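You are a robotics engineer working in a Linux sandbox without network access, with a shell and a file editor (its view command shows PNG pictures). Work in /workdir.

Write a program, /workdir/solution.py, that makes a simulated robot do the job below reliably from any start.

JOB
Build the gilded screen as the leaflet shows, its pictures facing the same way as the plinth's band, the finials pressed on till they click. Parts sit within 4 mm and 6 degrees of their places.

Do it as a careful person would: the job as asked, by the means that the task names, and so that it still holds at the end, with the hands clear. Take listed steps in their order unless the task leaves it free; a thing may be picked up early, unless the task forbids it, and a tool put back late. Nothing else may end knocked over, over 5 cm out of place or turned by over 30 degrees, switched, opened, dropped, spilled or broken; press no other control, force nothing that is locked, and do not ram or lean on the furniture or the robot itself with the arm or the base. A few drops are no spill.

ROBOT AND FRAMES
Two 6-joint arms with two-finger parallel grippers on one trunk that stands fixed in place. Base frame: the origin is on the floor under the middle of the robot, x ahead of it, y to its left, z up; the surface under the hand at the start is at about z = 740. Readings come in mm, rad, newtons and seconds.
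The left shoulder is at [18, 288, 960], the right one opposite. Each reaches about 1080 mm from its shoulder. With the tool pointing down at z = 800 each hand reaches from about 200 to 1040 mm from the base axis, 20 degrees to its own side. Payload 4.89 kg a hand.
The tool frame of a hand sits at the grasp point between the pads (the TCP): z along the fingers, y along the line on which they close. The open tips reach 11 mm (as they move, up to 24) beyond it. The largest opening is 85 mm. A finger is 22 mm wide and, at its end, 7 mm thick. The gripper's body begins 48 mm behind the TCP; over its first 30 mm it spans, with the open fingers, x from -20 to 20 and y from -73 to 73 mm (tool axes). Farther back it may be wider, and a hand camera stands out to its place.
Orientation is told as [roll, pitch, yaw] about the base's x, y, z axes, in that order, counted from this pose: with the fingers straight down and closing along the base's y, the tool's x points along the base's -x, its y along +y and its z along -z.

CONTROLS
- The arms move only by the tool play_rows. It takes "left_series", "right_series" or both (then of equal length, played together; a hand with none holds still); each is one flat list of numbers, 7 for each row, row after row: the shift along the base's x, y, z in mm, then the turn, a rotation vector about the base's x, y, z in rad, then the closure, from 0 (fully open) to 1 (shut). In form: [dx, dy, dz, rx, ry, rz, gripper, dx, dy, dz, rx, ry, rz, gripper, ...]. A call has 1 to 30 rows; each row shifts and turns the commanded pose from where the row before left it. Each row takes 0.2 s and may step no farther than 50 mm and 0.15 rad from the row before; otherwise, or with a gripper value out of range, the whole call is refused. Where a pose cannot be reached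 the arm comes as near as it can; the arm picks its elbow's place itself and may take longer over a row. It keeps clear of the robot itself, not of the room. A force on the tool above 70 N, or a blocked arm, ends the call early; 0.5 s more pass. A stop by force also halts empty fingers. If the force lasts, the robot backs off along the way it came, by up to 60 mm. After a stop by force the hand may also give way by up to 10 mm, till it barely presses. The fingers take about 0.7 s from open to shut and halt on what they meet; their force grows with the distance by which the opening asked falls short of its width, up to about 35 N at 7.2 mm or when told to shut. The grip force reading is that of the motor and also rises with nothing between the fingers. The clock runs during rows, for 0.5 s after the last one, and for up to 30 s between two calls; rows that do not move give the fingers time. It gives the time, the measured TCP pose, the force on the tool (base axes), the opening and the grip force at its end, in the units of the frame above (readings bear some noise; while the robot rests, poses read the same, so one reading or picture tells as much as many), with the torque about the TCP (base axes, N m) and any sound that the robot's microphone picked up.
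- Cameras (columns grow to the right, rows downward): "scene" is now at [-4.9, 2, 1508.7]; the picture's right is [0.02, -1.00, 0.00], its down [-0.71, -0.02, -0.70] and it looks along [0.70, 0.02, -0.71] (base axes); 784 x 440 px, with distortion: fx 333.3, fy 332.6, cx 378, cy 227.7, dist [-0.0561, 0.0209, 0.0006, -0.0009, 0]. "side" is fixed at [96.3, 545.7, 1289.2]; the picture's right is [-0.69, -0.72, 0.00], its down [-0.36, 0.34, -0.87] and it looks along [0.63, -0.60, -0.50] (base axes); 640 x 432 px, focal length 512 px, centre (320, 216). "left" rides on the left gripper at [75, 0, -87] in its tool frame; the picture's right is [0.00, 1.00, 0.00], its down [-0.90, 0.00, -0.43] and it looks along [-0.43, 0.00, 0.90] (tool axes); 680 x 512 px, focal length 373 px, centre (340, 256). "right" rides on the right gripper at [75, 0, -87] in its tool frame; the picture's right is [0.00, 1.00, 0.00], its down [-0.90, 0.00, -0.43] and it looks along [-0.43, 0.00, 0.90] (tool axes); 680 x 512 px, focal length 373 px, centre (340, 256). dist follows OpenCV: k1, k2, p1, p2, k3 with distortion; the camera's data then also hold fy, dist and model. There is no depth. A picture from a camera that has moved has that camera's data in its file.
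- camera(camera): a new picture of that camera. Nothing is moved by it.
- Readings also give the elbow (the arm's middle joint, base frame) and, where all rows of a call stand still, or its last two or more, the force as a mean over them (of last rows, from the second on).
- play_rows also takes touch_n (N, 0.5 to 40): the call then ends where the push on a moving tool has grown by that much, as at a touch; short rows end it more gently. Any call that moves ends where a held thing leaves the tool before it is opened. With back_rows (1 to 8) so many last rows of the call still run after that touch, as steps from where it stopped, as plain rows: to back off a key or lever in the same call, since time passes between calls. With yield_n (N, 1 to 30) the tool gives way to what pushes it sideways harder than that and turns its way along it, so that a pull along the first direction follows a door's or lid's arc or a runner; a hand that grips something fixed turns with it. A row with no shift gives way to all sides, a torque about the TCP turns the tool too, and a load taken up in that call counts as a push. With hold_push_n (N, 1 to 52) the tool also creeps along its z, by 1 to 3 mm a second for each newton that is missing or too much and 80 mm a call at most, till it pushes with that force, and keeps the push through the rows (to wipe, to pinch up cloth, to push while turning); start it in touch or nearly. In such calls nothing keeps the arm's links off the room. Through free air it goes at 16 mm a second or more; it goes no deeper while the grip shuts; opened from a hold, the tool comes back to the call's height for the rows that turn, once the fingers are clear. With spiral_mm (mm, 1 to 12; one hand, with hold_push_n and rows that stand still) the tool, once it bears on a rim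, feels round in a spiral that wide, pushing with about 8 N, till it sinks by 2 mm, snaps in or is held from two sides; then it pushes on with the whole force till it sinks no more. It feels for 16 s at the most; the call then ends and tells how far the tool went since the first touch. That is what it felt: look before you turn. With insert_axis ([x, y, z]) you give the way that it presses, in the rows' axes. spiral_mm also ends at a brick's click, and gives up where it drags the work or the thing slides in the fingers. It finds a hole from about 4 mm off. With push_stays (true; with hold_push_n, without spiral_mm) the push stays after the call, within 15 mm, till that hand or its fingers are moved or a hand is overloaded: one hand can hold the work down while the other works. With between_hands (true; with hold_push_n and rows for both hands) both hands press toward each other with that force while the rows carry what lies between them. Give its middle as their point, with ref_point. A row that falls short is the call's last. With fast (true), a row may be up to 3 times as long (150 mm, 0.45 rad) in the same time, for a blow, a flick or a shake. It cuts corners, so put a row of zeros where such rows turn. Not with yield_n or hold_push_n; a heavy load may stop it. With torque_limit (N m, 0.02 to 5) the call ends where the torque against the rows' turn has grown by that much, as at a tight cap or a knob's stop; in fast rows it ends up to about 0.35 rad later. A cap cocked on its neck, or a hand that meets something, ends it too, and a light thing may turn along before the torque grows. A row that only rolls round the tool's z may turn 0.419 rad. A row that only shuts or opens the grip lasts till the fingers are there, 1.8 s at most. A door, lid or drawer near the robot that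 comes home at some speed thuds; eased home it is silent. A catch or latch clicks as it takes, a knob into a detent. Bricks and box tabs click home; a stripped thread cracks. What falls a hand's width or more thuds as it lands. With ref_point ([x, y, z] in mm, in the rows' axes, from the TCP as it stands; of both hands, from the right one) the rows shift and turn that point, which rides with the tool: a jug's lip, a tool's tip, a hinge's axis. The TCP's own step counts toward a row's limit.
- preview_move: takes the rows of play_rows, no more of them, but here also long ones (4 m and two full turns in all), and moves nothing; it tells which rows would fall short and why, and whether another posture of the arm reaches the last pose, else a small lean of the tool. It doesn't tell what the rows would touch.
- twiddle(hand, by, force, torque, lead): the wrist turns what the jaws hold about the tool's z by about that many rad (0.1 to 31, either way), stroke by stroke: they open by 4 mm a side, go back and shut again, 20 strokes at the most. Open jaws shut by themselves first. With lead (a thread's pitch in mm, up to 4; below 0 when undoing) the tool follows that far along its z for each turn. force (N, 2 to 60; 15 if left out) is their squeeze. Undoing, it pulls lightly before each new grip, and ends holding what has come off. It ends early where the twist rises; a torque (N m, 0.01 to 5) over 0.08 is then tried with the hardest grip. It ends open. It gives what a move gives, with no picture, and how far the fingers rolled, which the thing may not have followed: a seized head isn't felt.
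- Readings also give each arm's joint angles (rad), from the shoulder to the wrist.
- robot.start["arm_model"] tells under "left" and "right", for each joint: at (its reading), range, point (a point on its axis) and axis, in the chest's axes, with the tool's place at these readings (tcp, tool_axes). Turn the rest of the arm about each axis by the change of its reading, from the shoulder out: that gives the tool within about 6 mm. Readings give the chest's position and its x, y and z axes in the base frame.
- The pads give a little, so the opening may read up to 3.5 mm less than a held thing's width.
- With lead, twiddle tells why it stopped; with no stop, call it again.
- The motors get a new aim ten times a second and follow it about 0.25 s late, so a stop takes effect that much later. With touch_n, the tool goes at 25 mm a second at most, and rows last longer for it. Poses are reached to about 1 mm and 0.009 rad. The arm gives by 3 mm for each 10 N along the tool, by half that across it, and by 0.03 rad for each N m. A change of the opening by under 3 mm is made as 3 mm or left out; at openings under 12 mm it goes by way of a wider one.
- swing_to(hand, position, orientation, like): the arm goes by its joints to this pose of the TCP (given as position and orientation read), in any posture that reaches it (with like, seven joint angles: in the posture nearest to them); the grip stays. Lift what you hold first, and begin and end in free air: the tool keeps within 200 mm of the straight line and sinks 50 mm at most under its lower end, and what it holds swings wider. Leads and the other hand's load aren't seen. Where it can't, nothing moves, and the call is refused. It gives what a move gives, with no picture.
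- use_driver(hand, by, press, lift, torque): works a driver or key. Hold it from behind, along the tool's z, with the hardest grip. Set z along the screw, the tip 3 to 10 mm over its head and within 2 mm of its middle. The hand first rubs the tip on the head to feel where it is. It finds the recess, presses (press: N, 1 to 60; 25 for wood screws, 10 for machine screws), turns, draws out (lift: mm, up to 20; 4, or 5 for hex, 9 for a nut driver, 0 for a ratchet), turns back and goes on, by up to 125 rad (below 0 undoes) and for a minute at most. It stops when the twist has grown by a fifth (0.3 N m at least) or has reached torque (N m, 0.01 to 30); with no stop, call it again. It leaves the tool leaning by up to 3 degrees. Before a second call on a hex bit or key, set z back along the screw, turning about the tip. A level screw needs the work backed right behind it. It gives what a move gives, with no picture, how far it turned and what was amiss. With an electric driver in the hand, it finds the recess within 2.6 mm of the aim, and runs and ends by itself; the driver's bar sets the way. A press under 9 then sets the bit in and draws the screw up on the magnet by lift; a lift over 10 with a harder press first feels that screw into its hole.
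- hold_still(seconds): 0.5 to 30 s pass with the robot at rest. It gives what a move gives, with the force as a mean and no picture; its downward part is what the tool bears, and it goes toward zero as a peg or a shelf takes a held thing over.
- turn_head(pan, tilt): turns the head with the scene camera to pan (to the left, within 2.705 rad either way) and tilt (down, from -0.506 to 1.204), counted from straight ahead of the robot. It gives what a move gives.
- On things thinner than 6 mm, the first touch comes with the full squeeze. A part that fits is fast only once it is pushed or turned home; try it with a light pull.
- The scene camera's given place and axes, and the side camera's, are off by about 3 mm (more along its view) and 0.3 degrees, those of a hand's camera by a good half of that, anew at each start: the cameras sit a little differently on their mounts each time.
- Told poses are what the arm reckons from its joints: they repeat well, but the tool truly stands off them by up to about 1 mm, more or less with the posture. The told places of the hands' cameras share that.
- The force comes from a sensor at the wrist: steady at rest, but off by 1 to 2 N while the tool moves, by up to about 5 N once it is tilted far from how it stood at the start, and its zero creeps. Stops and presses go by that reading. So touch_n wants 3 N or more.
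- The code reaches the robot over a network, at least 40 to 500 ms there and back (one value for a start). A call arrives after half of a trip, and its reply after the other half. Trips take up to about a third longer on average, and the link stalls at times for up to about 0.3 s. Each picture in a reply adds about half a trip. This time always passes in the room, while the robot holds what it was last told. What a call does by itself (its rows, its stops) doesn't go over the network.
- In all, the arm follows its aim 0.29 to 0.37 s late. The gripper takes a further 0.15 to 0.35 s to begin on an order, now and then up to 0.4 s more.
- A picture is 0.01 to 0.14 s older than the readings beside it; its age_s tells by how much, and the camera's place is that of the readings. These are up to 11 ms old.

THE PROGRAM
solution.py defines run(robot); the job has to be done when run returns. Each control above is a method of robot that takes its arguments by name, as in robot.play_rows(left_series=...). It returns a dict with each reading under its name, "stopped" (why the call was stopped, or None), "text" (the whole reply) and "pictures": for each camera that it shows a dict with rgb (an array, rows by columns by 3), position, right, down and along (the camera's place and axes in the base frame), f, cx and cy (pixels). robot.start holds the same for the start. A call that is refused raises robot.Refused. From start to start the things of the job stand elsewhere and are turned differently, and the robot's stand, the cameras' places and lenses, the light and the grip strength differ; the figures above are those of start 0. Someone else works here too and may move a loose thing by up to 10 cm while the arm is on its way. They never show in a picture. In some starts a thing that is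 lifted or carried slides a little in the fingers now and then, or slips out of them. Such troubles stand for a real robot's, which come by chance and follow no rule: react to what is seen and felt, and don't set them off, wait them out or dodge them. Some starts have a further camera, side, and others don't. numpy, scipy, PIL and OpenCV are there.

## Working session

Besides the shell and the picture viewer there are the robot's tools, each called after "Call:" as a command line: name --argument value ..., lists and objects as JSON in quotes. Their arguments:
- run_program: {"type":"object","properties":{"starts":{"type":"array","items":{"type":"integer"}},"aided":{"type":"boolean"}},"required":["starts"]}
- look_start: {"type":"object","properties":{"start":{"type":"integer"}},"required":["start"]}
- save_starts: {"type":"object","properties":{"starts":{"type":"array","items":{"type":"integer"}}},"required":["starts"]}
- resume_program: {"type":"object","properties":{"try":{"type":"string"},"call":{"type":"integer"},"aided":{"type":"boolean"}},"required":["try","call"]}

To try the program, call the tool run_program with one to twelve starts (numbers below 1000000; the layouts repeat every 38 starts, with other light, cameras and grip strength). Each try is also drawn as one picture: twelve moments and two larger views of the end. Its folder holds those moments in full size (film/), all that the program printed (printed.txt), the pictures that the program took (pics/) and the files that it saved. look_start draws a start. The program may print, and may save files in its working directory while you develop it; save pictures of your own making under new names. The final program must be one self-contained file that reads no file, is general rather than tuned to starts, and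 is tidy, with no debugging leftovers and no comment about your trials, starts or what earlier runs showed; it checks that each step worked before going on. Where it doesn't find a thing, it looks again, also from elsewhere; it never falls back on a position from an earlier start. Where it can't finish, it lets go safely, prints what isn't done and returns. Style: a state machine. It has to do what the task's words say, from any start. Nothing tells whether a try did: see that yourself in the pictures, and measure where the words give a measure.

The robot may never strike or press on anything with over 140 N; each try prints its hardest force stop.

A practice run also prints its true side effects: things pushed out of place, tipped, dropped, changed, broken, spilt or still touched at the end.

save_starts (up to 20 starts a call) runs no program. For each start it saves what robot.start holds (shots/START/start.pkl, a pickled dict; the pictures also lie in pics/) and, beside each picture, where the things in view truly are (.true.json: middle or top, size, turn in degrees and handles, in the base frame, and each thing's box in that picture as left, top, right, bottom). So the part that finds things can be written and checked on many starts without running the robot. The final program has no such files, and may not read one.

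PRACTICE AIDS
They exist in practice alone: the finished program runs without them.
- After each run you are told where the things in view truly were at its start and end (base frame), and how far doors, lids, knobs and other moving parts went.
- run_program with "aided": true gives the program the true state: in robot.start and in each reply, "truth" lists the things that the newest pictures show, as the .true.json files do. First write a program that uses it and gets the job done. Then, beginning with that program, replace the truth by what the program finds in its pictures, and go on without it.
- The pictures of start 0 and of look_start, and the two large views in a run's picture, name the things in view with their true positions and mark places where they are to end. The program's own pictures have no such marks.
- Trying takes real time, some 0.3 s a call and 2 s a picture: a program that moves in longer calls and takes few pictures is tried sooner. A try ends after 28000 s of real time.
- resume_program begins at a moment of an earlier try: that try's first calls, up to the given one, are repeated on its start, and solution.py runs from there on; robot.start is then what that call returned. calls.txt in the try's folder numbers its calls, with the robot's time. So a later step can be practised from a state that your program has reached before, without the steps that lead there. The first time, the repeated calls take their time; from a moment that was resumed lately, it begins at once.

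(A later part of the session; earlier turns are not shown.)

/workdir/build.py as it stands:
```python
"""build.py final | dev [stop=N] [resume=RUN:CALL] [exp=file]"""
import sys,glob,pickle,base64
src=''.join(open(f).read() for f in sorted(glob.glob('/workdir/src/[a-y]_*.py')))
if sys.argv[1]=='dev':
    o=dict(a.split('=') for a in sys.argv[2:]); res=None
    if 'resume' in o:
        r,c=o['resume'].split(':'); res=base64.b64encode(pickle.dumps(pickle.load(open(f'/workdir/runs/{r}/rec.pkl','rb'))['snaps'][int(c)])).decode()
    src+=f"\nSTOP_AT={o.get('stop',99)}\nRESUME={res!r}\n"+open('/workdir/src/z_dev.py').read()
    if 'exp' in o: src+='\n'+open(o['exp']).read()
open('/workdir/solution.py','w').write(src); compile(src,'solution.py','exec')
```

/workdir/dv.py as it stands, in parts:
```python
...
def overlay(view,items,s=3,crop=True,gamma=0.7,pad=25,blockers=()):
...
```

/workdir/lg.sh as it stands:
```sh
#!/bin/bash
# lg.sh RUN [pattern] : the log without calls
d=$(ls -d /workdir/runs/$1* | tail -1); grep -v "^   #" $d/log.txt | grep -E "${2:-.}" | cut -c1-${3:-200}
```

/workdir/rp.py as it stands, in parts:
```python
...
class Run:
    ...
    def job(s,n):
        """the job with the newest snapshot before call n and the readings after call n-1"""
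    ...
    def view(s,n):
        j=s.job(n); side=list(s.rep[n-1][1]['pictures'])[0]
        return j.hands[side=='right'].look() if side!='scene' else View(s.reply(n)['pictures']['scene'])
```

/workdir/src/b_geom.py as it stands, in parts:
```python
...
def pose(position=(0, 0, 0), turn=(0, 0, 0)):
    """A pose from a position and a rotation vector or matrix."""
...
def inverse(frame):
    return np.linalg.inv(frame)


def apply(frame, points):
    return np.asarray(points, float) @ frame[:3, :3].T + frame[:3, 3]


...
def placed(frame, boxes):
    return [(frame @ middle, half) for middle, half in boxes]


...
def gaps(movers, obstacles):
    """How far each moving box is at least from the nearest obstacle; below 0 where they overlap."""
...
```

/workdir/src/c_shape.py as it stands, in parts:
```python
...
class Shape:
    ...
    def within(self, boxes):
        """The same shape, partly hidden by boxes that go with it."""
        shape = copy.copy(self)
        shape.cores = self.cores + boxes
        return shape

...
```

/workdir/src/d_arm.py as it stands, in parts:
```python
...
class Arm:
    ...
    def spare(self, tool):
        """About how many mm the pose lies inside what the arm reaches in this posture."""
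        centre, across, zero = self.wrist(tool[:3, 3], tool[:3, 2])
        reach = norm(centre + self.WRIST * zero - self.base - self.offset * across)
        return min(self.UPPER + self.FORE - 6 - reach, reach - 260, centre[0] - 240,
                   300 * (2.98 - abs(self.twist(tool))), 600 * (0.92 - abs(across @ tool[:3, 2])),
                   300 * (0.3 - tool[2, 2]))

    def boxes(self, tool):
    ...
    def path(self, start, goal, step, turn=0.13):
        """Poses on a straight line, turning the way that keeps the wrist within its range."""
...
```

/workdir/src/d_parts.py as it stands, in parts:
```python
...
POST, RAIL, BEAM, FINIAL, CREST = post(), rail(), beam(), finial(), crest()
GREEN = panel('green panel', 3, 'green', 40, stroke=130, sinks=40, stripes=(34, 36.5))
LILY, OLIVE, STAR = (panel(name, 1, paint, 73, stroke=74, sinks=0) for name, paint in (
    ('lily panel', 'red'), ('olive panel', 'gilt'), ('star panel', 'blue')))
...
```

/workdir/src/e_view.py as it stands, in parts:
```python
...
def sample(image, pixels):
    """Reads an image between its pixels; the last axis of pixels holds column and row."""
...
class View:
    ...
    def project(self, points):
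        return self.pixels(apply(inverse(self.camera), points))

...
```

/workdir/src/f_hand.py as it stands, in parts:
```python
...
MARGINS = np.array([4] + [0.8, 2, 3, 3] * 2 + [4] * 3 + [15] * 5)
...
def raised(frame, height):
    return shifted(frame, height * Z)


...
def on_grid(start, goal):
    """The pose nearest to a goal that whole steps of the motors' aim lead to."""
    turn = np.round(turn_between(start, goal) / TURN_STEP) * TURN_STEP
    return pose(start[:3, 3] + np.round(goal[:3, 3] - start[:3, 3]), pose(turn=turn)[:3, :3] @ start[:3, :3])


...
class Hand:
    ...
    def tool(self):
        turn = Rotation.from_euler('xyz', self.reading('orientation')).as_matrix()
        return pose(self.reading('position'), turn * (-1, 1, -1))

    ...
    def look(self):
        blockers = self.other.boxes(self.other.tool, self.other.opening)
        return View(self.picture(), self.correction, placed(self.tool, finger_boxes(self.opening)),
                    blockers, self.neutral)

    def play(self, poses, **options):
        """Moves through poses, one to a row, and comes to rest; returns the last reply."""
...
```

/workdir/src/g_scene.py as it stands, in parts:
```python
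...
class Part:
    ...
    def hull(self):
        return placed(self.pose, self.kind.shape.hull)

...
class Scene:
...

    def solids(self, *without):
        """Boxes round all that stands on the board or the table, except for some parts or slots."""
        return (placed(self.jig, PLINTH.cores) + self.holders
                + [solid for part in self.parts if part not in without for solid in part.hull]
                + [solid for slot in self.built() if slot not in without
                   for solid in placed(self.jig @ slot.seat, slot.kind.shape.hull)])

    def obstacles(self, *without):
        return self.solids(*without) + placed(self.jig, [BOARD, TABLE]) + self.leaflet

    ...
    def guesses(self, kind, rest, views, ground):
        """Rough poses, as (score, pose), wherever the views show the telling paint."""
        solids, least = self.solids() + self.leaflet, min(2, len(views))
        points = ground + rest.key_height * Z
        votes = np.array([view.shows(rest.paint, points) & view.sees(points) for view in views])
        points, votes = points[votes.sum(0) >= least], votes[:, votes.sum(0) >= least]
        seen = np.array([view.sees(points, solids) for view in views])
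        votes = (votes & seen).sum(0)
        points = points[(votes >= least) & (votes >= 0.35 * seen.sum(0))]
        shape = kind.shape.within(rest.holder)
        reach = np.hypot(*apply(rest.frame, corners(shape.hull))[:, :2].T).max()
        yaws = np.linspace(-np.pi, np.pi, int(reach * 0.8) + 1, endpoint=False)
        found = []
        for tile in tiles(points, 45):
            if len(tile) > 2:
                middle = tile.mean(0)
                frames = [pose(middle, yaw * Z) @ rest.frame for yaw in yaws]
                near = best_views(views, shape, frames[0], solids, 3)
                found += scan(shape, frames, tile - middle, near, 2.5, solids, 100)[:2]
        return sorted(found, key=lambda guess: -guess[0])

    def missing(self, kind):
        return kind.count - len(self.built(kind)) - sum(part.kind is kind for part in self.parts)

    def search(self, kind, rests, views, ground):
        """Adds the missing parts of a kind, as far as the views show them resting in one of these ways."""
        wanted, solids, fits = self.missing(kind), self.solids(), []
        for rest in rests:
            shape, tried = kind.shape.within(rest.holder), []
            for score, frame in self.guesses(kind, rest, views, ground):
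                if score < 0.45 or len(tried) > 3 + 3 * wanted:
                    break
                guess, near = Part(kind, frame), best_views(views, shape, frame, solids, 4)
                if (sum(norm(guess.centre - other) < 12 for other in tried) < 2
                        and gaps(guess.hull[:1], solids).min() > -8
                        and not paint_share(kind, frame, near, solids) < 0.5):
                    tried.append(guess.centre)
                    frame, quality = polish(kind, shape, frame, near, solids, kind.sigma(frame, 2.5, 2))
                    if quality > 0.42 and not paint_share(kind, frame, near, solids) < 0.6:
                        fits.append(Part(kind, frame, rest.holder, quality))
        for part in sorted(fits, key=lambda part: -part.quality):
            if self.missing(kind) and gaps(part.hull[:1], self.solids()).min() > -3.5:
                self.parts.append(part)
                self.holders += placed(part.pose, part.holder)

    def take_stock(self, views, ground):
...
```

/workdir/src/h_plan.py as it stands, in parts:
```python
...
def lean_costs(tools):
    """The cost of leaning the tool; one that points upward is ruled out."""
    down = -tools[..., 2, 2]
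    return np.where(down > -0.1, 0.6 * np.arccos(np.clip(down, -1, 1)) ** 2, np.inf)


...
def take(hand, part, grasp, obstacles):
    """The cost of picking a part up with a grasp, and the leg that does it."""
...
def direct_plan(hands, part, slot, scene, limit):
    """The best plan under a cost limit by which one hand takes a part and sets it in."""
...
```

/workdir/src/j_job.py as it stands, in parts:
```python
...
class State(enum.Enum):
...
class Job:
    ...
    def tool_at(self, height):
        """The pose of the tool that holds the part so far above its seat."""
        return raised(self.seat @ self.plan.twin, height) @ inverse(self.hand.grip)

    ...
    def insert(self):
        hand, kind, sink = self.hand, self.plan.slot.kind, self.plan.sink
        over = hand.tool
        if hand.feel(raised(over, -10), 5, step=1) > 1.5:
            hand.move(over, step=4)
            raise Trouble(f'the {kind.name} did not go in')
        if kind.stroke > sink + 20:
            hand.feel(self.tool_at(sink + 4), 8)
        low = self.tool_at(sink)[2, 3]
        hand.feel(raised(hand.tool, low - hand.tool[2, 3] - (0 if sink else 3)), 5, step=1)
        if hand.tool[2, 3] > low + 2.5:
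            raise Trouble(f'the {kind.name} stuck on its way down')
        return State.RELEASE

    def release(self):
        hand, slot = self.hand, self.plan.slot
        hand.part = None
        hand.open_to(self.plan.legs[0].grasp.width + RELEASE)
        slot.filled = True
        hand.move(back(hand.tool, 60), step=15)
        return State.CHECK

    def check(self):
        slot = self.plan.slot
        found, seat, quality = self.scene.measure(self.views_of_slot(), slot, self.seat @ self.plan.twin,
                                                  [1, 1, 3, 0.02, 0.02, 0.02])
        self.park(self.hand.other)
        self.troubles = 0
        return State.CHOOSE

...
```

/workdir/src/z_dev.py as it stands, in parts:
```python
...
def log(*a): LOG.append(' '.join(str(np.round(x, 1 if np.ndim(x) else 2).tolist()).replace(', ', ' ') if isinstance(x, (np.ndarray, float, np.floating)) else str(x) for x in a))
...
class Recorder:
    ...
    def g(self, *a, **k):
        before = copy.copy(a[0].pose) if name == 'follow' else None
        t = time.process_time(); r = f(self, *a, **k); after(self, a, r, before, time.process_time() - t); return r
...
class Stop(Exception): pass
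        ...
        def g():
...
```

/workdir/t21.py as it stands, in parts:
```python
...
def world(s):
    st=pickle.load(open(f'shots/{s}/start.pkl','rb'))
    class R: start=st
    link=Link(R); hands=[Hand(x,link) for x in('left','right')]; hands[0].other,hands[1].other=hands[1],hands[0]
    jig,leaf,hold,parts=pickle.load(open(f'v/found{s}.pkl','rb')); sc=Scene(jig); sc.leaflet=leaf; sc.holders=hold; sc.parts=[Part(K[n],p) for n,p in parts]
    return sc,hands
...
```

```bash
cd /workdir && cat > t26.py <<'E'
from rp import *
r=Run('010'); j=r.job(217)
print([ (n,r.rep[n-1][0]) for n in range(216,222)])
n=[n for n in r.files if 216<n<222][0]
v=r.view(n); part=[p for p in j.scene.parts if p.kind is STAR][0]
pts=apply(part.pose,STAR.paints[0][1]); print(v.neutral); print((sample(v.tint,v.project(pts))-v.neutral).round(2))
cv2.imwrite('v/a.png',overlay(v,[(STAR.shape,part.pose)],s=3,pad=80,gamma=1))
E
python t26.py; grep -n "#28[7-9]" runs/010_start0/log.txt
```

```text
[(216, 'play_rows'), (217, 'play_rows'), (218, 'play_rows'), (219, 'play_rows'), (220, 'camera'), (221, 'play_rows')]
[0.06297415 0.05319887 4.832957  ]
[[ 0.34  0.25 -0.26]
 [ 0.33  0.25 -0.23]
 [ 0.31  0.24 -0.2 ]
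 [ 0.29  0.24 -0.25]
 [ 0.3   0.23 -0.18]
 [ 0.34  0.21 -0.24]
 [ 0.13  0.06  0.36]
 [ 0.13  0.07  0.34]
 [-0.18 -0.62 -0.72]
 [-0.23 -0.57 -0.68]
 [-0.26 -0.56 -0.69]
 [-0.22 -0.6  -0.67]
 [-0.22 -0.55 -0.59]
 [ 0.4   0.27 -0.34]
 [ 0.32  0.26 -0.27]
 [ 0.31  0.26 -0.26]
 [ 0.33  0.25 -0.27]
 [ 0.32  0.25 -0.23]
 [ 0.28  0.23 -0.28]
 [ 0.13  0.07  0.27]
 [ 0.13  0.07  0.26]
 [-0.25 -0.56 -0.69]
 [-0.26 -0.54 -0.72]
 [-0.23 -0.57 -0.7 ]
 [-0.22 -0.56 -0.71]
 [-0.22 -0.56 -0.7 ]]
410:   #287 r 12 rows [0.0 0.0 -10.0] {'touch_n': 5} -> [714.5 -45.7 982.4] F [-0.5 -0.2 1.1] w 7.9  
411:   #288 r 18 rows [0.0 0.0 -65.0] {'touch_n': 8} -> [714.5 -45.6 917.9] F [-0.5 -0.4 1.0] w 7.9  
412:   #289 r 10 rows [0.0 0.0 -8.0] {'touch_n': 5} -> [714.7 -45.4 915.8] F [-0.7 -0.8 2.1] w 7.9 stopped in row 7 (right hand): the force on the tool changed by as much as was asked; the commanded pose now lies on the row's line, as far along as the tool got 
```

View /workdir/v/a.png

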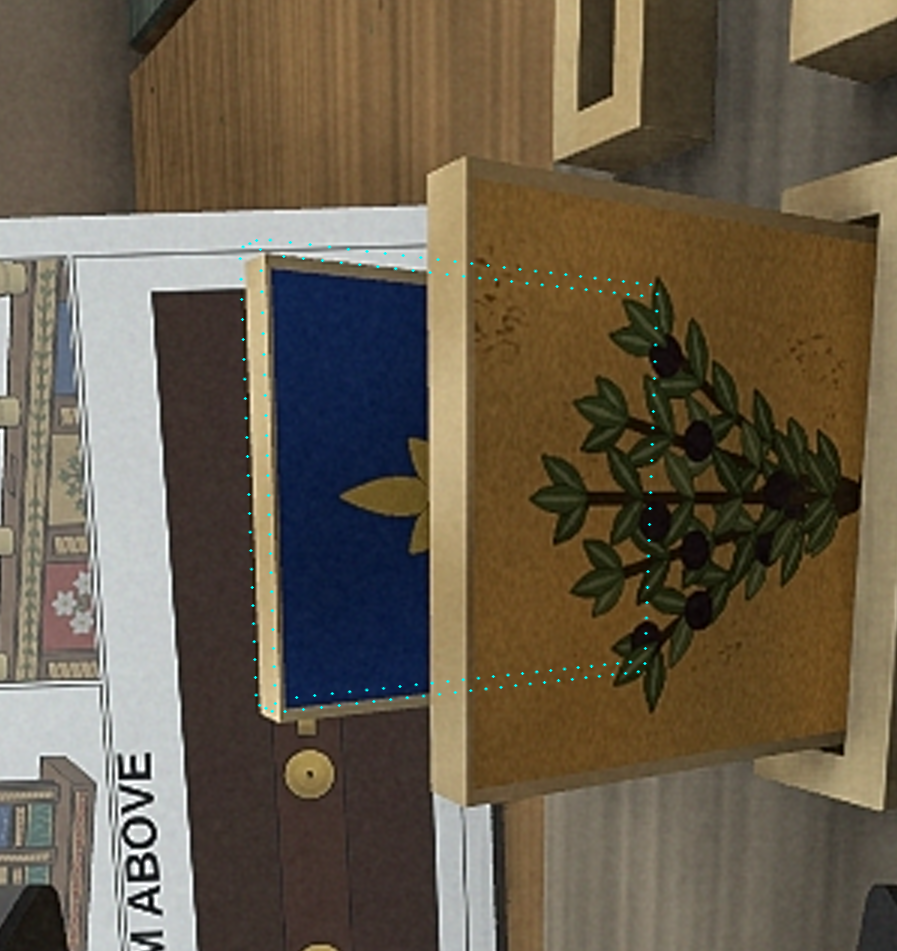

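```bash
cd /workdir && ./lg.sh 009 "search" 220 | head -20; OMP_NUM_THREADS=1 python t24.py 009_start0 008_start0; cat t9.py | head -30
```

```text
  search post [([81.0, 194.0, 62.0], 0.7), ([80.0, 249.0, 63.0], 0.6), ([81.0, 304.0, 62.0], 0.6), ([82.0, 359.0, 62.0], 0.58)] 10s
  search crest [([-78.0, -344.0, 15.0], 0.57)] 8s
  search green panel [([-17.0, -346.0, -5.0], 0.78), ([-16.0, -245.0, -6.0], 0.77), ([39.0, -346.0, -5.0], 0.77)] 2s
  search olive panel [] 19s
  search lily panel [([93.0, -347.0, 12.0], 0.62)] 2s
  search star panel [([93.0, -247.0, 13.0], 0.68)] 2s
  search beam [([-146.0, -117.0, -23.0], 0.74)] 16s
  search rail [([15.0, 208.0, -22.0], 0.66), ([-56.0, 205.0, -21.0], 0.59), ([-54.0, 283.0, -21.0], 0.58)] 19s
  search finial [([-156.0, 379.0, -19.0], 0.77), ([-125.0, 248.0, -19.0], 0.77), ([87.0, 132.0, -20.0], 0.69), ([-193.0, 67.0, -34.0], 0.65)] 9s
0 n15: po q59 d1.8 5s| gr q72 d2.4 1s| li q62 d2.7 1s| st q68 d2.7 0s| ol q65 d2.1 2s| cr q56 d1.3 2s| be q76 d1.9 4s| ra q59 d2.0 7s| fi q67 d1.3 3s|
from dv import *
def truth(i):
    seen={}
    for f in glob.glob(f'shots/{i}/pics/*.true.json'):
        for t in json.load(open(f))['things']: seen[(t['name'],tuple(t['centre']))]=t
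    return list(seen.values())
if __name__=='__main__':
  S={}; leaf=[]
  for i in range(38):
    s=pickle.load(open(f'shots/{i}/start.pkl','rb')); T=truth(i)
    o=np.array([t for t in T if t['name']=='sun crest'][0]['centre'])-[639,-390,789]; P=o+[714,-45,782]
    for c in('left','right','scene'):
        v=View(s['pictures'][c])
        def col(pts):
            pts=np.array(pts,float).reshape(-1,3); px=v.project(pts); ok=v.inside(px)&((px[:,1]<300)|(abs(px[:,0]-340)<110)|(c=='scene'))&(px[:,1]<470)
            if ok.sum()==0: return None
            return np.median(np.stack([sample(v.gold,px[ok]),sample(v.red,px[ok]),sample(v.light,px[ok])],1),0)
        b=col(P+[-100,0,-30]+lattice((X,30,10),(Y,350,20)))
        if b is None: continue
        S.setdefault((c,'board'),[]).append(b)
        it={'table':P+[-205,0,-42]+lattice((Y,350,20)),'plinth':P+[-25,0,0]+lattice((Y,130,20)),'clamp':P+[[-56,140,-24],[-56,-140,-24]],'leaf':P+[[175,90,10]],'cloth':P+[[60,520,0]]}
        for t in T:
            k=t['name']; ce=np.array(t['centre'])
            if k=='grooved post': it['pin']=ce+[0,0,75]
            elif 'panel' in k: it[k]=ce+[-4,0,8]+lattice((Y,24,8),(Z,4,4))
            elif k=='top beam': it[k]=ce+[0,0,9]+lattice((np.array([np.cos(np.radians(t['yaw'])),np.sin(np.radians(t['yaw'])),0]),100,20))
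            else: it[k]=ce+lattice((X,6,3),(Y,6,3))
        for k,p in it.items():
            r=col(p)
            if r is not None: S.setdefault((c=='scene',k),[]).append(r-b)multiprocessing.pool.RemoteTraceback: 
"""
Traceback (most recent call last):
  File "/workdir/t24.py", line 18, in survey
    r,s,sc,V=setup(name); g=sc.ground(); T=truth(s); out=f'{s} n{len(V)}:'
             ~~~~~^^^^^^
  File "/workdir/t24.py", line 7, in setup
    r=Run(name); s=int(r.dir.split('start')[1])%38; j=r.job(1); st=r.R['start']; first=min(r.R['snaps'])
  File "/workdir/rp.py", line 8, in __init__
    s.R=pickle.load(open(s.dir+'/rec.pkl','rb')); s.rep=s.R['replies']
                    ~~~~^^^^^^^^^^^^^^^^^^^^^^^
FileNotFoundError: [Errno 2] No such file or directory: '/workdir/runs/008_start0/rec.pkl'
"""

The above exception was the direct cause of the following exception:

Traceback (most recent call last):
  File "/workdir/t24.py", line 31, in <module>
    for o in Pool(2).imap(survey,sys.argv[1:]): print(o)
             ~~~~~~~~~~~~^^^^^^^^^^^^^^^^^^^^^
FileNotFoundError: [Errno 2] No such file or directory: '/workdir/runs/008_start0/rec.pkl'
```

```bash
cd /workdir && python - <<'E'
import re
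p='src/g_scene.py'; s=open(p).read()
s=s.replace("""        wanted, solids, fits = self.missing(kind), self.solids(), []
        for rest in rests:
            shape, tried = kind.shape.within(rest.holder), []
""","""        wanted, fits = self.missing(kind), []
        for rest in rests:
            shape, solids, tried = kind.shape.within(rest.holder), self.solids(holders=not rest.holder), []
""")
s=s.replace("""            if self.missing(kind) and gaps(part.hull[:1], self.solids()).min() > -3.5:
                self.parts.append(part)
                self.holders += placed(part.pose, part.holder)
""","""            if self.missing(kind) and gaps(part.hull[:1], self.solids(holders=not part.holder)).min() > -3.5:
                self.parts.append(part)
                for holder in placed(part.pose, part.holder):
                    self.holders = [old for old in self.holders if gaps([old], [holder])[0] > -8] + [holder]
""")
s=s.replace("""    def solids(self, *without):""","""    def solids(self, *without, holders=True):""")
s=s.replace("PLINTH.cores) + self.holders\n","PLINTH.cores) + (self.holders if holders else [])\n")
s=s.replace("solids, least = self.solids() + self.leaflet,","solids, least = self.solids(holders=not rest.holder) + self.leaflet,")
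open(p,'w').write(s)
p='src/j_job.py'; s=open(p).read()
s=s.replace("(0 if sink else 3)), 5, step=1)","(0 if sink else 5)), 5, step=1)").replace("hand.tool[2, 3] > low + 2.5","hand.tool[2, 3] > low + 4.5")
open(p,'w').write(s)
E
python build.py dev stop=14 resume=010_start0:308
```

```text
(no output)
```

Call:
resume_program --try "010_start0" --call 447

```text
start 0: the program ran to its end; ended at 1099 s after 101 calls; force stops 0; side effects: none; picture: runs/011_start0/film.png
truly, at the start (base frame, mm): grooved post middle [794.0, 315.0, 848.0], turned -90.0 degrees; grooved post middle [794.0, 260.0, 848.0], turned -90.0 degrees; grooved post middle [794.0, 205.0, 848.0], turned -90.0 degrees; grooved post middle [794.0, 150.0, 848.0], turned -90.0 degrees; short green panel middle [754.0, -390.0, 776.0], turned -90.0 degrees; gilded rail middle [657.0, 160.0, 760.0], turned -162.0 degrees; short green panel middle [699.0, -290.0, 776.0], turned -90.0 degrees; gilded rail middle [659.0, 238.0, 760.0], turned 178.0 degrees; short green panel middle [699.0, -390.0, 776.0], turned -90.0 degrees; gilded rail middle [728.0, 163.0, 760.0], turned -87.0 degrees; lily panel middle [809.0, -390.0, 792.0], turned -90.0 degrees; olive panel middle [754.0, -290.0, 792.0], turned -90.0 degrees; star panel middle [809.0, -290.0, 792.0], turned -90.0 degrees; top beam middle [568.0, -164.0, 761.0], turned -97.0 degrees; sun crest middle [639.0, -390.0, 789.0], turned -90.0 degrees; acorn finial middle [558.0, 330.0, 763.0], turned 111.0 degrees
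truly, at the end (base frame, mm): grooved post middle [715.0, -4.0, 852.0], turned -90.0 degrees; grooved post middle [715.0, 78.0, 852.0], turned 90.0 degrees; grooved post middle [715.0, -86.0, 852.0], turned -90.0 degrees; grooved post middle [715.0, -168.0, 852.0], turned 90.0 degrees; short green panel middle [715.0, -127.0, 802.0], turned -90.0 degrees; gilded rail middle [714.0, -46.0, 830.0], turned 90.0 degrees; short green panel middle [714.0, 37.0, 802.0], turned -90.0 degrees; gilded rail middle [715.0, -127.0, 830.0], turned 90.0 degrees; short green panel middle [714.0, -45.0, 802.0], turned -90.0 degrees; gilded rail middle [715.0, 37.0, 830.0], turned -90.0 degrees; lily panel middle [714.0, 37.0, 874.0], turned -90.0 degrees; olive panel middle [715.0, -46.0, 874.0], turned -90.0 degrees; star panel middle [715.0, -127.0, 874.0], turned -90.0 degrees; top beam middle [715.0, -45.0, 921.0], turned -90.0 degrees; sun crest middle [640.0, -390.0, 789.0], turned -90.0 degrees; acorn finial middle [563.0, 331.0, 762.0], turned 34.0 degrees
built 14 calls 101 t 1099 real 180
```

```bash
cd /workdir && ./lg.sh 011 "." 220 | tail -22; cat > x2.py <<'E'
def experiment(job):
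    global STOP_AT
    STOP_AT = 99
    st = State.CHOOSE
    while st is not State.INSERT:
        st = getattr(job, st.name.lower())()
    hand = job.hand
    log('low', job.tool_at(0)[:3, 3], 'tool', hand.tool[:3, :3].round(2))
    hand.look(); hand.other.look()
    for force in (4, 6, 10, 20):
        r = hand.play(hand.arm.path(hand.tool, on_grid(hand.tool, raised(job.tool_at(0), -10)), 1, 0.04), touch_n=force)
        log(force, 'z over seat', hand.tool[2, 3] - job.tool_at(0)[2, 3], r['text'][-700:], list(r))
        hand.other.look()
    job.release(); job.check()
E
python build.py dev stop=14 resume=011_start0:101 exp=x2.py
```

```text
ALIGN call 54 t 1014.7 real 91
  measure 2 q 0.78 off [2.1 -0.7 85.8 0.3 0.5 -0.1] moved [0.2 0.3 0.6 0.1 0.4 -0.2] anchor [-0.3 -0.1] jig [715.4 -43.9 782.7 -0.1] 1s
  measure 2 q 0.78 off [1.0 0.1 79.0 -0.7 -0.4 -0.4] moved [0.3 -0.0 1.7 -0.1 -0.3 -0.2] anchor [-0.2 -0.2] jig [715.4 -43.8 782.8 -0.2] 1s
INSERT call 64 t 1024.3 real 103
RELEASE call 67 t 1033.6 real 114
CHECK call 69 t 1036.9 real 118
  measure 2 q 0.6 off [0.6 -0.8 -0.2 -0.3 -0.5 -0.5] moved [1.3 -1.0 -0.7 -0.3 -0.5 -0.5] anchor [0.3 -0.1] jig [715.6 -44.1 782.3 -0.1] 1s
CHOOSE call 72 t 1045.1 real 125
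  plan beam 0.0 cost 3.27 sink 0 from [-144.5 -120.2 -23.8] [('left', 28, 50, [0.0, 0.0, 29.1], [0.0, 0.0, -1.0])]
APPROACH call 72 t 1045.1 real 126
  follow beam True q 0.88 [2.3 0.3 1.8 0.2 -3.6 0.2]
  follow beam True q 0.81 [1.6 -0.9 0.9 0.1 -0.3 -0.1]
GRASP call 77 t 1054.5 real 133
CARRY call 81 t 1063.5 real 141
ALIGN call 86 t 1076.7 real 153
  measure 2 q 0.85 off [0.5 0.1 43.7 0.4 -0.3 -0.3] moved [1.0 -0.1 0.8 -0.2 0.5 0.0] anchor [-0.0 -0.1] jig [713.8 -43.7 781.5 0.1] 1s
  measure 2 q 0.86 off [0.2 -0.0 32.8 0.5 0.5 0.0] moved [-0.4 -0.5 -0.3 -0.1 0.0 0.0] anchor [-0.0 0.0] jig [713.8 -43.5 782.3 0.2] 1s
INSERT call 93 t 1081.6 real 162
RELEASE call 96 t 1090.4 real 172
CHECK call 98 t 1093.9 real 175
  measure 2 q 0.86 off [0.0 -0.6 0.2 0.0 -0.1 0.1] moved [0.5 0.8 -0.2 -0.0 0.1 0.0] anchor [-0.1 0.1] jig [713.5 -43.8 781.9 0.1] 1s
CHOOSE call 101 t 1098.9 real 180
```

Call:
resume_program --try "011_start0" --call 548

```text
start 0: the program ran to its end; ended at 1166 s after 35 calls; force stops 0; side effects: none; picture: runs/012_start0/film.png
truly, at the start (base frame, mm): grooved post middle [794.0, 315.0, 848.0], turned -90.0 degrees; grooved post middle [794.0, 260.0, 848.0], turned -90.0 degrees; grooved post middle [794.0, 205.0, 848.0], turned -90.0 degrees; grooved post middle [794.0, 150.0, 848.0], turned -90.0 degrees; short green panel middle [754.0, -390.0, 776.0], turned -90.0 degrees; gilded rail middle [657.0, 160.0, 760.0], turned -162.0 degrees; short green panel middle [699.0, -290.0, 776.0], turned -90.0 degrees; gilded rail middle [659.0, 238.0, 760.0], turned 178.0 degrees; short green panel middle [699.0, -390.0, 776.0], turned -90.0 degrees; gilded rail middle [728.0, 163.0, 760.0], turned -87.0 degrees; lily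 panel middle [809.0, -390.0, 792.0], turned -90.0 degrees; olive panel middle [754.0, -290.0, 792.0], turned -90.0 degrees; star panel middle [809.0, -290.0, 792.0], turned -90.0 degrees; top beam middle [568.0, -164.0, 761.0], turned -97.0 degrees; sun crest middle [639.0, -390.0, 789.0], turned -90.0 degrees; acorn finial middle [558.0, 330.0, 763.0], turned 111.0 degrees
truly, at the end (base frame, mm): grooved post middle [715.0, -4.0, 852.0], turned -90.0 degrees; grooved post middle [714.0, 78.0, 852.0], turned 90.0 degrees; grooved post middle [715.0, -86.0, 852.0], turned -90.0 degrees; grooved post middle [715.0, -168.0, 852.0], turned 90.0 degrees; short green panel middle [715.0, -127.0, 802.0], turned -90.0 degrees; gilded rail middle [714.0, -46.0, 830.0], turned 90.0 degrees; short green panel middle [714.0, 37.0, 802.0], turned -90.0 degrees; gilded rail middle [715.0, -127.0, 830.0], turned 90.0 degrees; short green panel middle [714.0, -45.0, 802.0], turned -90.0 degrees; gilded rail middle [715.0, 37.0, 830.0], turned -90.0 degrees; lily panel middle [714.0, 37.0, 874.0], turned -90.0 degrees; olive panel middle [715.0, -46.0, 874.0], turned -90.0 degrees; star panel middle [715.0, -127.0, 874.0], turned -90.0 degrees; top beam middle [715.0, -46.0, 921.0], turned -90.0 degrees; sun crest middle [640.0, -390.0, 789.0], turned -90.0 degrees; acorn finial middle [715.0, -168.0, 948.0], turned 148.0 degrees
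built 15 calls 35 t 1166 real 88
```

```bash
cd /workdir && cut -c1-900 runs/012_start0/log.txt | sed -n '1,200p' | grep -v camera | tail -42
```

```text
chest position: [0.1, -0.1, 960.2]
chest axes: [[1.0, 0.0, 0.0], [0.0, 1.0, 0.0], [0.0, 0.0, 1.0]]
head pan, tilt: [0.024, 0.789]
stopped in row 6 (left hand): the force on the tool changed by as much as was asked; the commanded pose now lies on the row's line, as far along as the tool got ['stopped', 'text', 'time_s', 'left_position', 'left_orientation', 'left_wrist_force', 'left_torque', 'left_width', 'left_finger_force', 'left_joint angles', 'left_elbow', 'right_position', 'right_orientation', 'right_wrist_force', 'right_torque', 'right_width', 'right_finger_force', 'right_joint angles', 'right_elbow', "left joints allow a turn about the tool's z of", 'chest position', 'chest axes', 'head pan, tilt', 'stopped in row 6 (left hand)', 'pictures']
   #27 l 15 rows [1.0 -1.0 -13.0] {'touch_n': 10} -> [697.4 -166.1 954.9] F [2.1 -1.5 4.1] w 20.8 stopped in row 8 (left hand): the force on the tool changed by as much as was asked; the commanded pose now lies on the row's line, as far along as the tool got 
10 z over seat 2.94 7, 0.047]
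left_elbow: [335.9, 153.0, 1142.1]
right_position: [677.9, -166.1, 1050.7]
right_orientation: [0.007, -0.566, -0.012]
right_wrist_force: [-1.3, -1.9, 1.1]
right_torque: [0.16, -0.12, 0.13]
right_width: 85.2
right_finger_force: 0.0
right_joint angles: [0.234, 0.229, 0.0, 1.796, 2.578, 1.695, 0.208]
right_elbow: [152.0, -390.9, 1374.0]
left joints allow a turn about the tool's z of: [2.967, -2.967]
chest position: [0.1, -0.1, 960.2]
chest axes: [[1.0, 0.0, 0.0], [0.0, 1.0, 0.0], [0.0, 0.0, 1.0]]
head pan, tilt: [0.024, 0.789]
stopped in row 8 (left hand): the force on the tool changed by as much as was asked; the commanded pose now lies on the row's line, as far along as the tool got ['stopped', 'text', 'time_s', 'left_position', 'left_orientation', 'left_wrist_force', 'left_torque', 'left_width', 'left_finger_force', 'left_joint angles', 'left_elbow', 'right_position', 'right_orientation', 'right_wrist_force', 'right_torque', 'right_width', 'right_finger_force', 'right_joint angles', 'right_elbow', "left joints allow a turn about the tool's z of", 'chest position', 'chest axes', 'head pan, tilt', 'stopped in row 8 (left hand)', 'pictures']
   #29 l 15 rows [0.0 0.0 -13.0] {'touch_n': 20} -> [697.1 -165.5 953.0] F [1.6 -1.9 4.0] w 20.8 stopped in row 15 (left hand): the force on the tool changed by as much as was asked; the commanded pose now lies on the row's line, as far along as the tool got {'heard': 'snap'}
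20 z over seat 1.04 t_elbow: [338.0, 153.0, 1139.0]
right_position: [678.0, -166.1, 1050.7]
right_orientation: [0.007, -0.566, -0.011]
right_wrist_force: [-1.5, -1.9, 0.9]
right_torque: [0.15, -0.16, 0.12]
right_width: 85.2
right_finger_force: 0.2
right_joint angles: [0.234, 0.229, 0.0, 1.796, 2.578, 1.695, 0.208]
right_elbow: [152.0, -390.9, 1374.0]
left joints allow a turn about the tool's z of: [2.967, -2.967]
chest position: [0.1, -0.1, 960.2]
chest axes: [[1.0, 0.0, 0.0], [0.0, 1.0, 0.0], [0.0, 0.0, 1.0]]
head pan, tilt: [0.024, 0.789]
heard: snap
stopped in row 15 (left hand): the force on the tool changed by as much as was asked; the commanded pose now lies on the row's line, as far along as the tool got ['stopped', 'text', 'time_s', 'left_position', 'left_orientation', 'left_wrist_force', 'left_torque', 'left_width', 'left_finger_force', 'left_joint angles', 'left_elbow', 'right_position', 'right_orientation', 'right_wrist_force', 'right_torque', 'right_width', 'right_finger_force', 'right_joint angles', 'right_elbow', "left joints allow a turn about the tool's z of", 'chest position', 'chest axes', 'head pan, tilt', 'heard', 'stopped in row 15 (left hand)', 'pictures']
RELEASE call 30 t 1157.7 real 80
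   #31 l 2 rows [0.0 0.0 0.0]  -> [697.1 -165.5 953.0] F [1.5 -1.9 1.9] w 30.4  
   #32 l 5 rows [-59.0 8.0 2.0]  -> [638.2 -157.2 954.6] F [1.7 -2.0 1.2] w 30.4  
CHECK call 32 t 1161.2 real 83
  measure 2 q 0.75 off [-0.4 -0.2 1.2 0.5 -0.3] moved [-0.2 -0.3 1.8 0.3 0.5 0.1] anchor [-0.1 0.3] jig [713.9 -46.0 784.4 0.2] 1s
   #35 r 11 rows [-208.0 -304.0 29.0]  -> [469.3 -470.0 1079.8] F [-0.2 -0.2 0.3] w 85.2  
```

```bash
cd /workdir && grep -E "^   #|^[A-Z]+ call|^  [a-z]|z over|^low" runs/012_start0/log.txt | grep -v camera | cut -c1-150 | head -38
```

```text
CHOOSE call 0 t 0 real 0
CHOOSE call 0 t 0 real 0
  plan finial -123.0 cost 3.53 sink 0 from [-155.8 376.6 -19.2] [('left', 20.8, 42.8, [-17.0, 0.0, 20.5], [1.0, -0.0, 0.0])]
APPROACH call 0 t 0 real 9
   #1 l 23 rows [-216.0 258.0 -136.0]  -> [499.1 213.4 864.5] F [-0.4 -2.3 2.4] w 85.2  
   #2 l 4 rows [44.0 52.0 -59.0]  -> [543.7 265.6 805.1] F [-0.7 -2.0 2.2] w 85.2  
  follow finial True q 0.79 [-0.3 2.6 1.5 -0.9 -1.1 0.3]
   #4 l 9 rows [18.0 66.0 11.0]  -> [561.7 331.0 816.6] F [0.2 0.1 0.5] w 43.2  
  follow finial True q 0.69 [0.5 0.6 -0.5 -1.3 1.7 -0.4]
GRASP call 5 t 1117.8 real 23
   #6 l 2 rows [2.0 0.0 -2.0]  -> [563.4 331.1 814.4] F [-0.3 0.1 0.4] w 43.2  
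   #7 l 13 rows [0.0 -3.0 -35.0] {'touch_n': 5} -> [563.3 328.2 779.8] F [-0.3 0.3 0.4] w 43.2  
   #8 l 2 rows [0.0 0.0 0.0]  -> [563.3 328.3 779.8] F [-0.3 0.3 0.3] w 20.8  
   #9 l 7 rows [0.0 0.0 40.0]  -> [563.5 328.2 819.9] F [0.3 0.1 -0.3] w 20.8  
CARRY call 9 t 1126.6 real 29
   #10 l 27 rows [93.0 -495.0 154.0]  -> [656.9 -165.4 972.8] F [1.0 -2.0 2.2] w 20.8  
   #11 l 3 rows [40.0 -1.0 2.0]  -> [697.3 -166.5 975.0] F [0.9 -1.9 1.7] w 20.8  
   #12 r 11 rows [207.0 304.0 -29.0]  -> [677.9 -165.8 1050.6] F [-1.2 -1.8 0.9] w 85.2  
ALIGN call 12 t 1137.4 real 40
  measure 2 q 0.71 off [0.5 2.3 23.8 -1.3 0.4] moved [0.0 -0.1 1.1 -0.4 -1.2 -0.0] anchor [-0.6 0.2] jig [713.9 -45.9 783.7 0.1] 1s
   #15 l 2 rows [0.0 -2.0 -7.0]  -> [697.1 -168.6 967.9] F [1.4 -2.2 2.3] w 20.8  
  measure 2 q 0.72 off [0.2 -0.2 16.5 -1.9 0.3] moved [0.5 0.0 0.1 0.6 -1.8 7.9] anchor [-0.2 0.3] jig [714.0 -45.9 783.7 0.1] 1s
   #18 l 3 rows [1.0 2.0 0.0]  -> [697.6 -166.3 968.6] F [1.6 -2.7 1.7] w 20.8  
   #19 l 2 rows [0.0 0.0 -1.0]  -> [698.5 -166.7 967.1] F [1.9 -1.9 1.9] w 20.8  
   #20 l 2 rows [-1.0 1.0 1.0]  -> [697.4 -165.6 968.2] F [1.5 -2.2 1.8] w 20.8  
low [697.7 -166.2 952.0] tool [[-0.0 0.1 1.0] [-0.0 1.0 -0.1] [-1.0 -0.0 -0.0]]
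   #23 l 28 rows [0.0 -1.0 -26.0] {'touch_n': 4} -> [697.1 -165.7 955.1] F [1.9 -2.5 3.2] w 20.8 stopped in row 17 (left hand): the force on the tool 
4 z over seat 3.14 , 0.051]
   #25 l 15 rows [1.0 0.0 -13.0] {'touch_n': 6} -> [697.2 -165.6 954.8] F [1.8 -2.4 3.7] w 20.8 stopped in row 6 (left hand): the force on the tool ch
6 z over seat 2.84 85, 0.047]
   #27 l 15 rows [1.0 -1.0 -13.0] {'touch_n': 10} -> [697.4 -166.1 954.9] F [2.1 -1.5 4.1] w 20.8 stopped in row 8 (left hand): the force on the tool 
10 z over seat 2.94 7, 0.047]
   #29 l 15 rows [0.0 0.0 -13.0] {'touch_n': 20} -> [697.1 -165.5 953.0] F [1.6 -1.9 4.0] w 20.8 stopped in row 15 (left hand): the force on the tool 
20 z over seat 1.04 t_elbow: [338.0, 153.0, 1139.0]
RELEASE call 30 t 1157.7 real 80
   #31 l 2 rows [0.0 0.0 0.0]  -> [697.1 -165.5 953.0] F [1.5 -1.9 1.9] w 30.4  
   #32 l 5 rows [-59.0 8.0 2.0]  -> [638.2 -157.2 954.6] F [1.7 -2.0 1.2] w 30.4  
CHECK call 32 t 1161.2 real 83
```

```bash
cd /workdir && grep -h "heard" runs/009_start0/log.txt runs/010_start0/log.txt runs/011_start0/log.txt | cut -c1-160 | head; cat > t27.py <<'E'
from t21 import *
def why(s,kind):
    sc,hands=world(s)
    for step in sc.steps:
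        if kind in [x.kind for x in step]: break
        for x in step: x.filled=True; sc.parts.remove([p for p in sc.parts if p.kind is x.kind][0])
    print('start',s,sc.jig[:3,3].round())
    for p in [p for p in sc.parts if p.kind is kind]:
        obs=sc.obstacles(p); loc=inverse(sc.jig)@p.pose
        print(' part',apply(inverse(sc.jig),p.centre).round(),'x',loc[:3,0].round(2),'y',loc[:3,1].round(2),'z',loc[:3,2].round(2))
        for h in hands:
            gs=[g for g in kind.grasps if np.isfinite(lean_costs(p.pose@g.tool))][::(7 if kind is FINIAL else 1)]
            ok=[g for g in gs if np.isfinite(take(h,p,g,obs)[0])]
            out=[]
            for slot in [x for x in step if x.kind is kind]:
                b=direct_plan([h],p,slot,sc,12); out.append('%.1f'%b.cost if b else '-')
            print('   ',h.side,'takes',len(ok),'of',len(gs),out)
for s,k in((10,RAIL),(13,RAIL),(2,GREEN),(0,FINIAL),(2,FINIAL)): why(s,k)
E
OMP_NUM_THREADS=1 python t27.py
```

```text
start 10 [765.   4. 781.]
 part [148. 349. -33.] x [ 0.05 -0.02 -1.  ] y [-0.04  1.   -0.02] z [1.   0.04 0.05]
    left takes 10 of 1488 ['-', '-', '-']
    right takes 0 of 1488 ['-', '-', '-']
 part [-11. 364. -23.] x [-0.94  0.34 -0.01] y [-0.34 -0.94 -0.  ] z [-0.01  0.    1.  ]
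    left takes 98 of 1488 ['3.2', '3.2', '3.2']
    right takes 0 of 1488 ['-', '-', '-']
 part [ -3. 217. -23.] x [-0.99  0.15 -0.02] y [-0.15 -0.99  0.  ] z [-0.02  0.01  1.  ]
    left takes 46 of 1488 ['3.3', '3.3', '3.3']
    right takes 2 of 1488 ['-', '-', '-']
start 13 [565.   6. 781.]
 part [ 67. 424. -32.] x [ 0.01  0.05 -1.  ] y [0.98 0.22 0.02] z [ 0.22 -0.98 -0.04]
    left takes 31 of 1488 ['-', '-', '-']
    right takes 0 of 1488 ['-', '-', '-']
 part [-21. 359. -22.] x [ 0.53  0.85 -0.04] y [-0.85  0.53  0.01] z [0.03 0.02 1.  ]
    left takes 112 of 1488 ['3.2', '3.2', '3.2']
    right takes 0 of 1488 ['-', '-', '-']
 part [-71. 264. -21.] x [0.19 0.97 0.14] y [-0.98  0.2  -0.01] z [-0.04 -0.14  0.99]
    left takes 59 of 1260 ['3.5', '3.5', '3.5']
    right takes 38 of 1260 ['-', '-', '-']
start 2 [765.  55. 781.]
 part [ -14. -345.   -6.] x [ 1.  0. -0.] y [-0.    1.    0.02] z [ 0.   -0.02  1.  ]
    left takes 2 of 468 ['-', '-', '-']
    right takes 122 of 468 ['4.0', '4.0', '-']
 part [ -15. -245.   -7.] x [ 1.    0.01 -0.01] y [-0.01  1.    0.01] z [ 0.01 -0.01  1.  ]
    left takes 8 of 468 ['-', '-', '-']
    right takes 20 of 468 ['5.3', '5.3', '-']
 part [  42. -344.   -5.] x [0.99 0.03 0.13] y [-0.03  1.    0.04] z [-0.13 -0.05  0.99]
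    left takes 0 of 456 ['-', '-', '-']
    right takes 77 of 456 ['4.1', '4.1', '-']
start 0 [716. -46. 782.]
 part [-160.  378.  -19.] x [ 0.03 -0.09 -1.  ] y [ 0.93  0.37 -0.01] z [ 0.37 -0.92  0.1 ]
    left takes 5 of 354 ['3.4', '3.4', '3.4', '3.4']
    right takes 2 of 354 ['3.4', '3.4', '3.4', '3.4']
 part [-128.  247.  -19.] x [ 0.08 -0.1  -0.99] y [0.8 0.6 0. ] z [ 0.59 -0.79  0.13]
    left takes 4 of 330 ['3.3', '3.3', '3.3', '3.3']
    right takes 4 of 330 ['3.3', '3.3', '3.3', '3.3']
 part [ 85. 133. -20.] x [ 0.06 -0.1  -0.99] y [0.88 0.48 0.  ] z [ 0.47 -0.87  0.11]
    left takes 0 of 326 ['5.1', '5.1', '5.1', '5.1']
    right takes 0 of 326 ['5.1', '5.1', '5.1', '5.1']
 part [-194.   64.  -32.] x [ 0.06 -0.01 -1.  ] y [ 0.09  1.   -0.  ] z [ 0.99 -0.09  0.06]
    left takes 0 of 350 ['3.8', '3.8', '3.8', '3.8']
    right takes 0 of 350 ['3.8', '3.8', '3.8', '3.8']
start 2 [765.  55. 781.]
 part [-192.  246.  -32.] x [ 0.14 -0.03 -0.99] y [ 0.13  0.99 -0.01] z [ 0.98 -0.12  0.14]
    left takes 1 of 328 ['3.4', '3.4', '3.4', '3.4']
    right takes 2 of 328 ['3.9', '3.9', '3.9', '3.9']
 part [-127.  352.  -20.] x [ 0.01  0.24 -0.97] y [-0.76 -0.63 -0.17] z [-0.65  0.74  0.18]
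    left takes 0 of 330 ['4.5', '4.5', '4.5', '4.5']
    right takes 0 of 330 ['-', '-', '-', '-']
 part [-126.  129.  -19.] x [-0.29 -0.33 -0.9 ] y [ 0.76  0.49 -0.43] z [ 0.58 -0.81  0.1 ]
    left takes 0 of 324 ['5.0', '5.0', '5.0', '5.0']
    right takes 0 of 324 ['5.0', '5.0', '5.0', '5.0']
 part [-72. 107. -21.] x [-0.14 -0.19 -0.97] y [ 0.97  0.18 -0.17] z [ 0.2  -0.97  0.16]
    left takes 0 of 330 ['-', '-', '-', '-']
    right takes 0 of 330 ['-', '-', '-', '-']
```

```bash
cd /workdir && cat > t28.py <<'E'
from t21 import *
def prep(s,kind):
    sc,hands=world(s)
    for step in sc.steps:
        if kind in [x.kind for x in step]: break
        for x in step: x.filled=True; sc.parts.remove([p for p in sc.parts if p.kind is x.kind][0])
    return sc,hands,step
def detail(h,tool,op,obs): return 'spare %.0f'%h.arm.spare(tool),(gaps(h.boxes(tool,op),obs)-MARGINS).round().clip(None,20).astype(int).tolist()
if __name__=='__main__':
  sc,hands,step=prep(2,GREEN); p=[p for p in sc.parts if p.kind is GREEN][0]; h=hands[1]; obs=sc.obstacles(p); seat=sc.jig@step[2].seat
  print(h.arm.base)
  for g in GREEN.grasps:
    if g.cost<0.5 and g.tool[2,2]<-0.8 and np.isfinite(take(h,p,g,obs)[0]):
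        t=seat@g.tool; print(t[:3,2].round(2),t[:3,0].round(1),detail(h,raised(t,142),8,obs)[0],detail(h,raised(t,40),17,obs))
  sc,hands,step=prep(13,RAIL); p=[p for p in sc.parts if p.kind is RAIL][0]; h=hands[0]; obs=sc.obstacles(p); seat=sc.jig@step[1].seat;n=0
  for g in RAIL.grasps:
    if g.cost<0.6 and (p.pose@g.tool)[2,2]<-0.9 and np.isfinite(take(h,p,g,obs)[0]):
      for tw in RAIL.twins:
        t=seat@tw@g.tool
        if t[0,2]>0 and t[2,2]<0.1 and n<8: n+=1; print(g.width,t[:3,2].round(2),t[:3,0].round(1),detail(h,raised(t,22),25,obs))
E
OMP_NUM_THREADS=1 python t28.py | head -24
```

```text
[  59.9 -420.   959.9]
[-0. -0. -1.] [ 0.  1. -0.] spare -17 ('spare 8', [6, 18, 20, 10, 7, 18, 20, 10, 7, 17, 4, 1, 20, 20, 20, 20, 20])
[-0. -0. -1.] [ 0.  1. -0.] spare -19 ('spare 7', [9, 18, 20, 10, 7, 18, 20, 10, 7, 20, 11, 8, 20, 20, 20, 20, 20])
[-0. -0. -1.] [-0. -1.  0.] spare -17 ('spare 8', [6, 18, 20, 10, 7, 18, 20, 10, 7, 17, 4, 1, 20, 20, 20, 20, 20])
[-0. -0. -1.] [-0. -1.  0.] spare -19 ('spare 7', [9, 18, 20, 10, 7, 18, 20, 10, 7, 20, 11, 8, 20, 20, 20, 20, 20])
[-0.    0.26 -0.97] [0.  1.  0.3] spare 25 ('spare 49', [-9, 14, 16, 1, -5, 14, 16, 1, -6, 8, -5, 13, 20, 20, 20, 20, 20])
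[-0.    0.26 -0.97] [0.  1.  0.3] spare 24 ('spare 49', [-9, 12, 14, 0, -5, 12, 14, 0, -6, 15, 2, 20, 20, 20, 20, 20, 20])
[-0.    0.26 -0.97] [-0.  -1.  -0.3] spare 25 ('spare 49', [-9, 14, 16, 1, -6, 14, 16, 1, -5, 8, -5, -14, 20, 20, 20, 20, 20])
[-0.    0.26 -0.97] [-0.  -1.  -0.3] spare 24 ('spare 49', [-9, 12, 14, 0, -6, 12, 14, 0, -5, 15, 2, -14, 20, 20, 20, 20, 20])
[-0.    0.5  -0.87] [0.  0.9 0.5] spare 65 ('spare 86', [-32, 7, 9, -5, -5, 7, 9, -6, -6, 12, -1, 18, 20, 20, 20, 20, 20])
[-0.    0.5  -0.87] [-0.  -0.9 -0.5] spare 65 ('spare 86', [-32, 7, 9, -6, -6, 7, 9, -5, -5, 12, -1, -27, 20, 20, 20, 20, 20])
[-0.   -0.5  -0.86] [ 0.   0.9 -0.5] spare -104 ('spare -81', [-32, 7, 10, -5, -5, 7, 10, -6, -6, 12, -1, 19, 20, 20, 20, 20, 20])
[-0.   -0.5  -0.86] [-0.  -0.9  0.5] spare -104 ('spare -81', [-32, 7, 10, -6, -6, 7, 10, -5, -5, 12, -1, 18, 20, 20, 20, 20, 20])
[-0.   -0.26 -0.97] [ 0.   1.  -0.3] spare -59 ('spare -35', [-9, 13, 16, 2, -5, 13, 16, 2, -6, 8, -5, 2, 20, 20, 20, 20, 20])
[-0.   -0.26 -0.97] [ 0.   1.  -0.3] spare -62 ('spare -37', [-9, 12, 15, 0, -5, 12, 15, 0, -6, 15, 2, 4, 20, 20, 20, 20, 20])
[-0.   -0.26 -0.97] [-0.  -1.   0.3] spare -59 ('spare -35', [-9, 13, 16, 2, -6, 13, 16, 2, -5, 8, -5, 13, 20, 20, 20, 20, 20])
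[-0.   -0.26 -0.97] [-0.  -1.   0.3] spare -62 ('spare -37', [-9, 12, 15, 0, -6, 12, 15, 0, -5, 15, 2, 20, 20, 20, 20, 20, 20])
```

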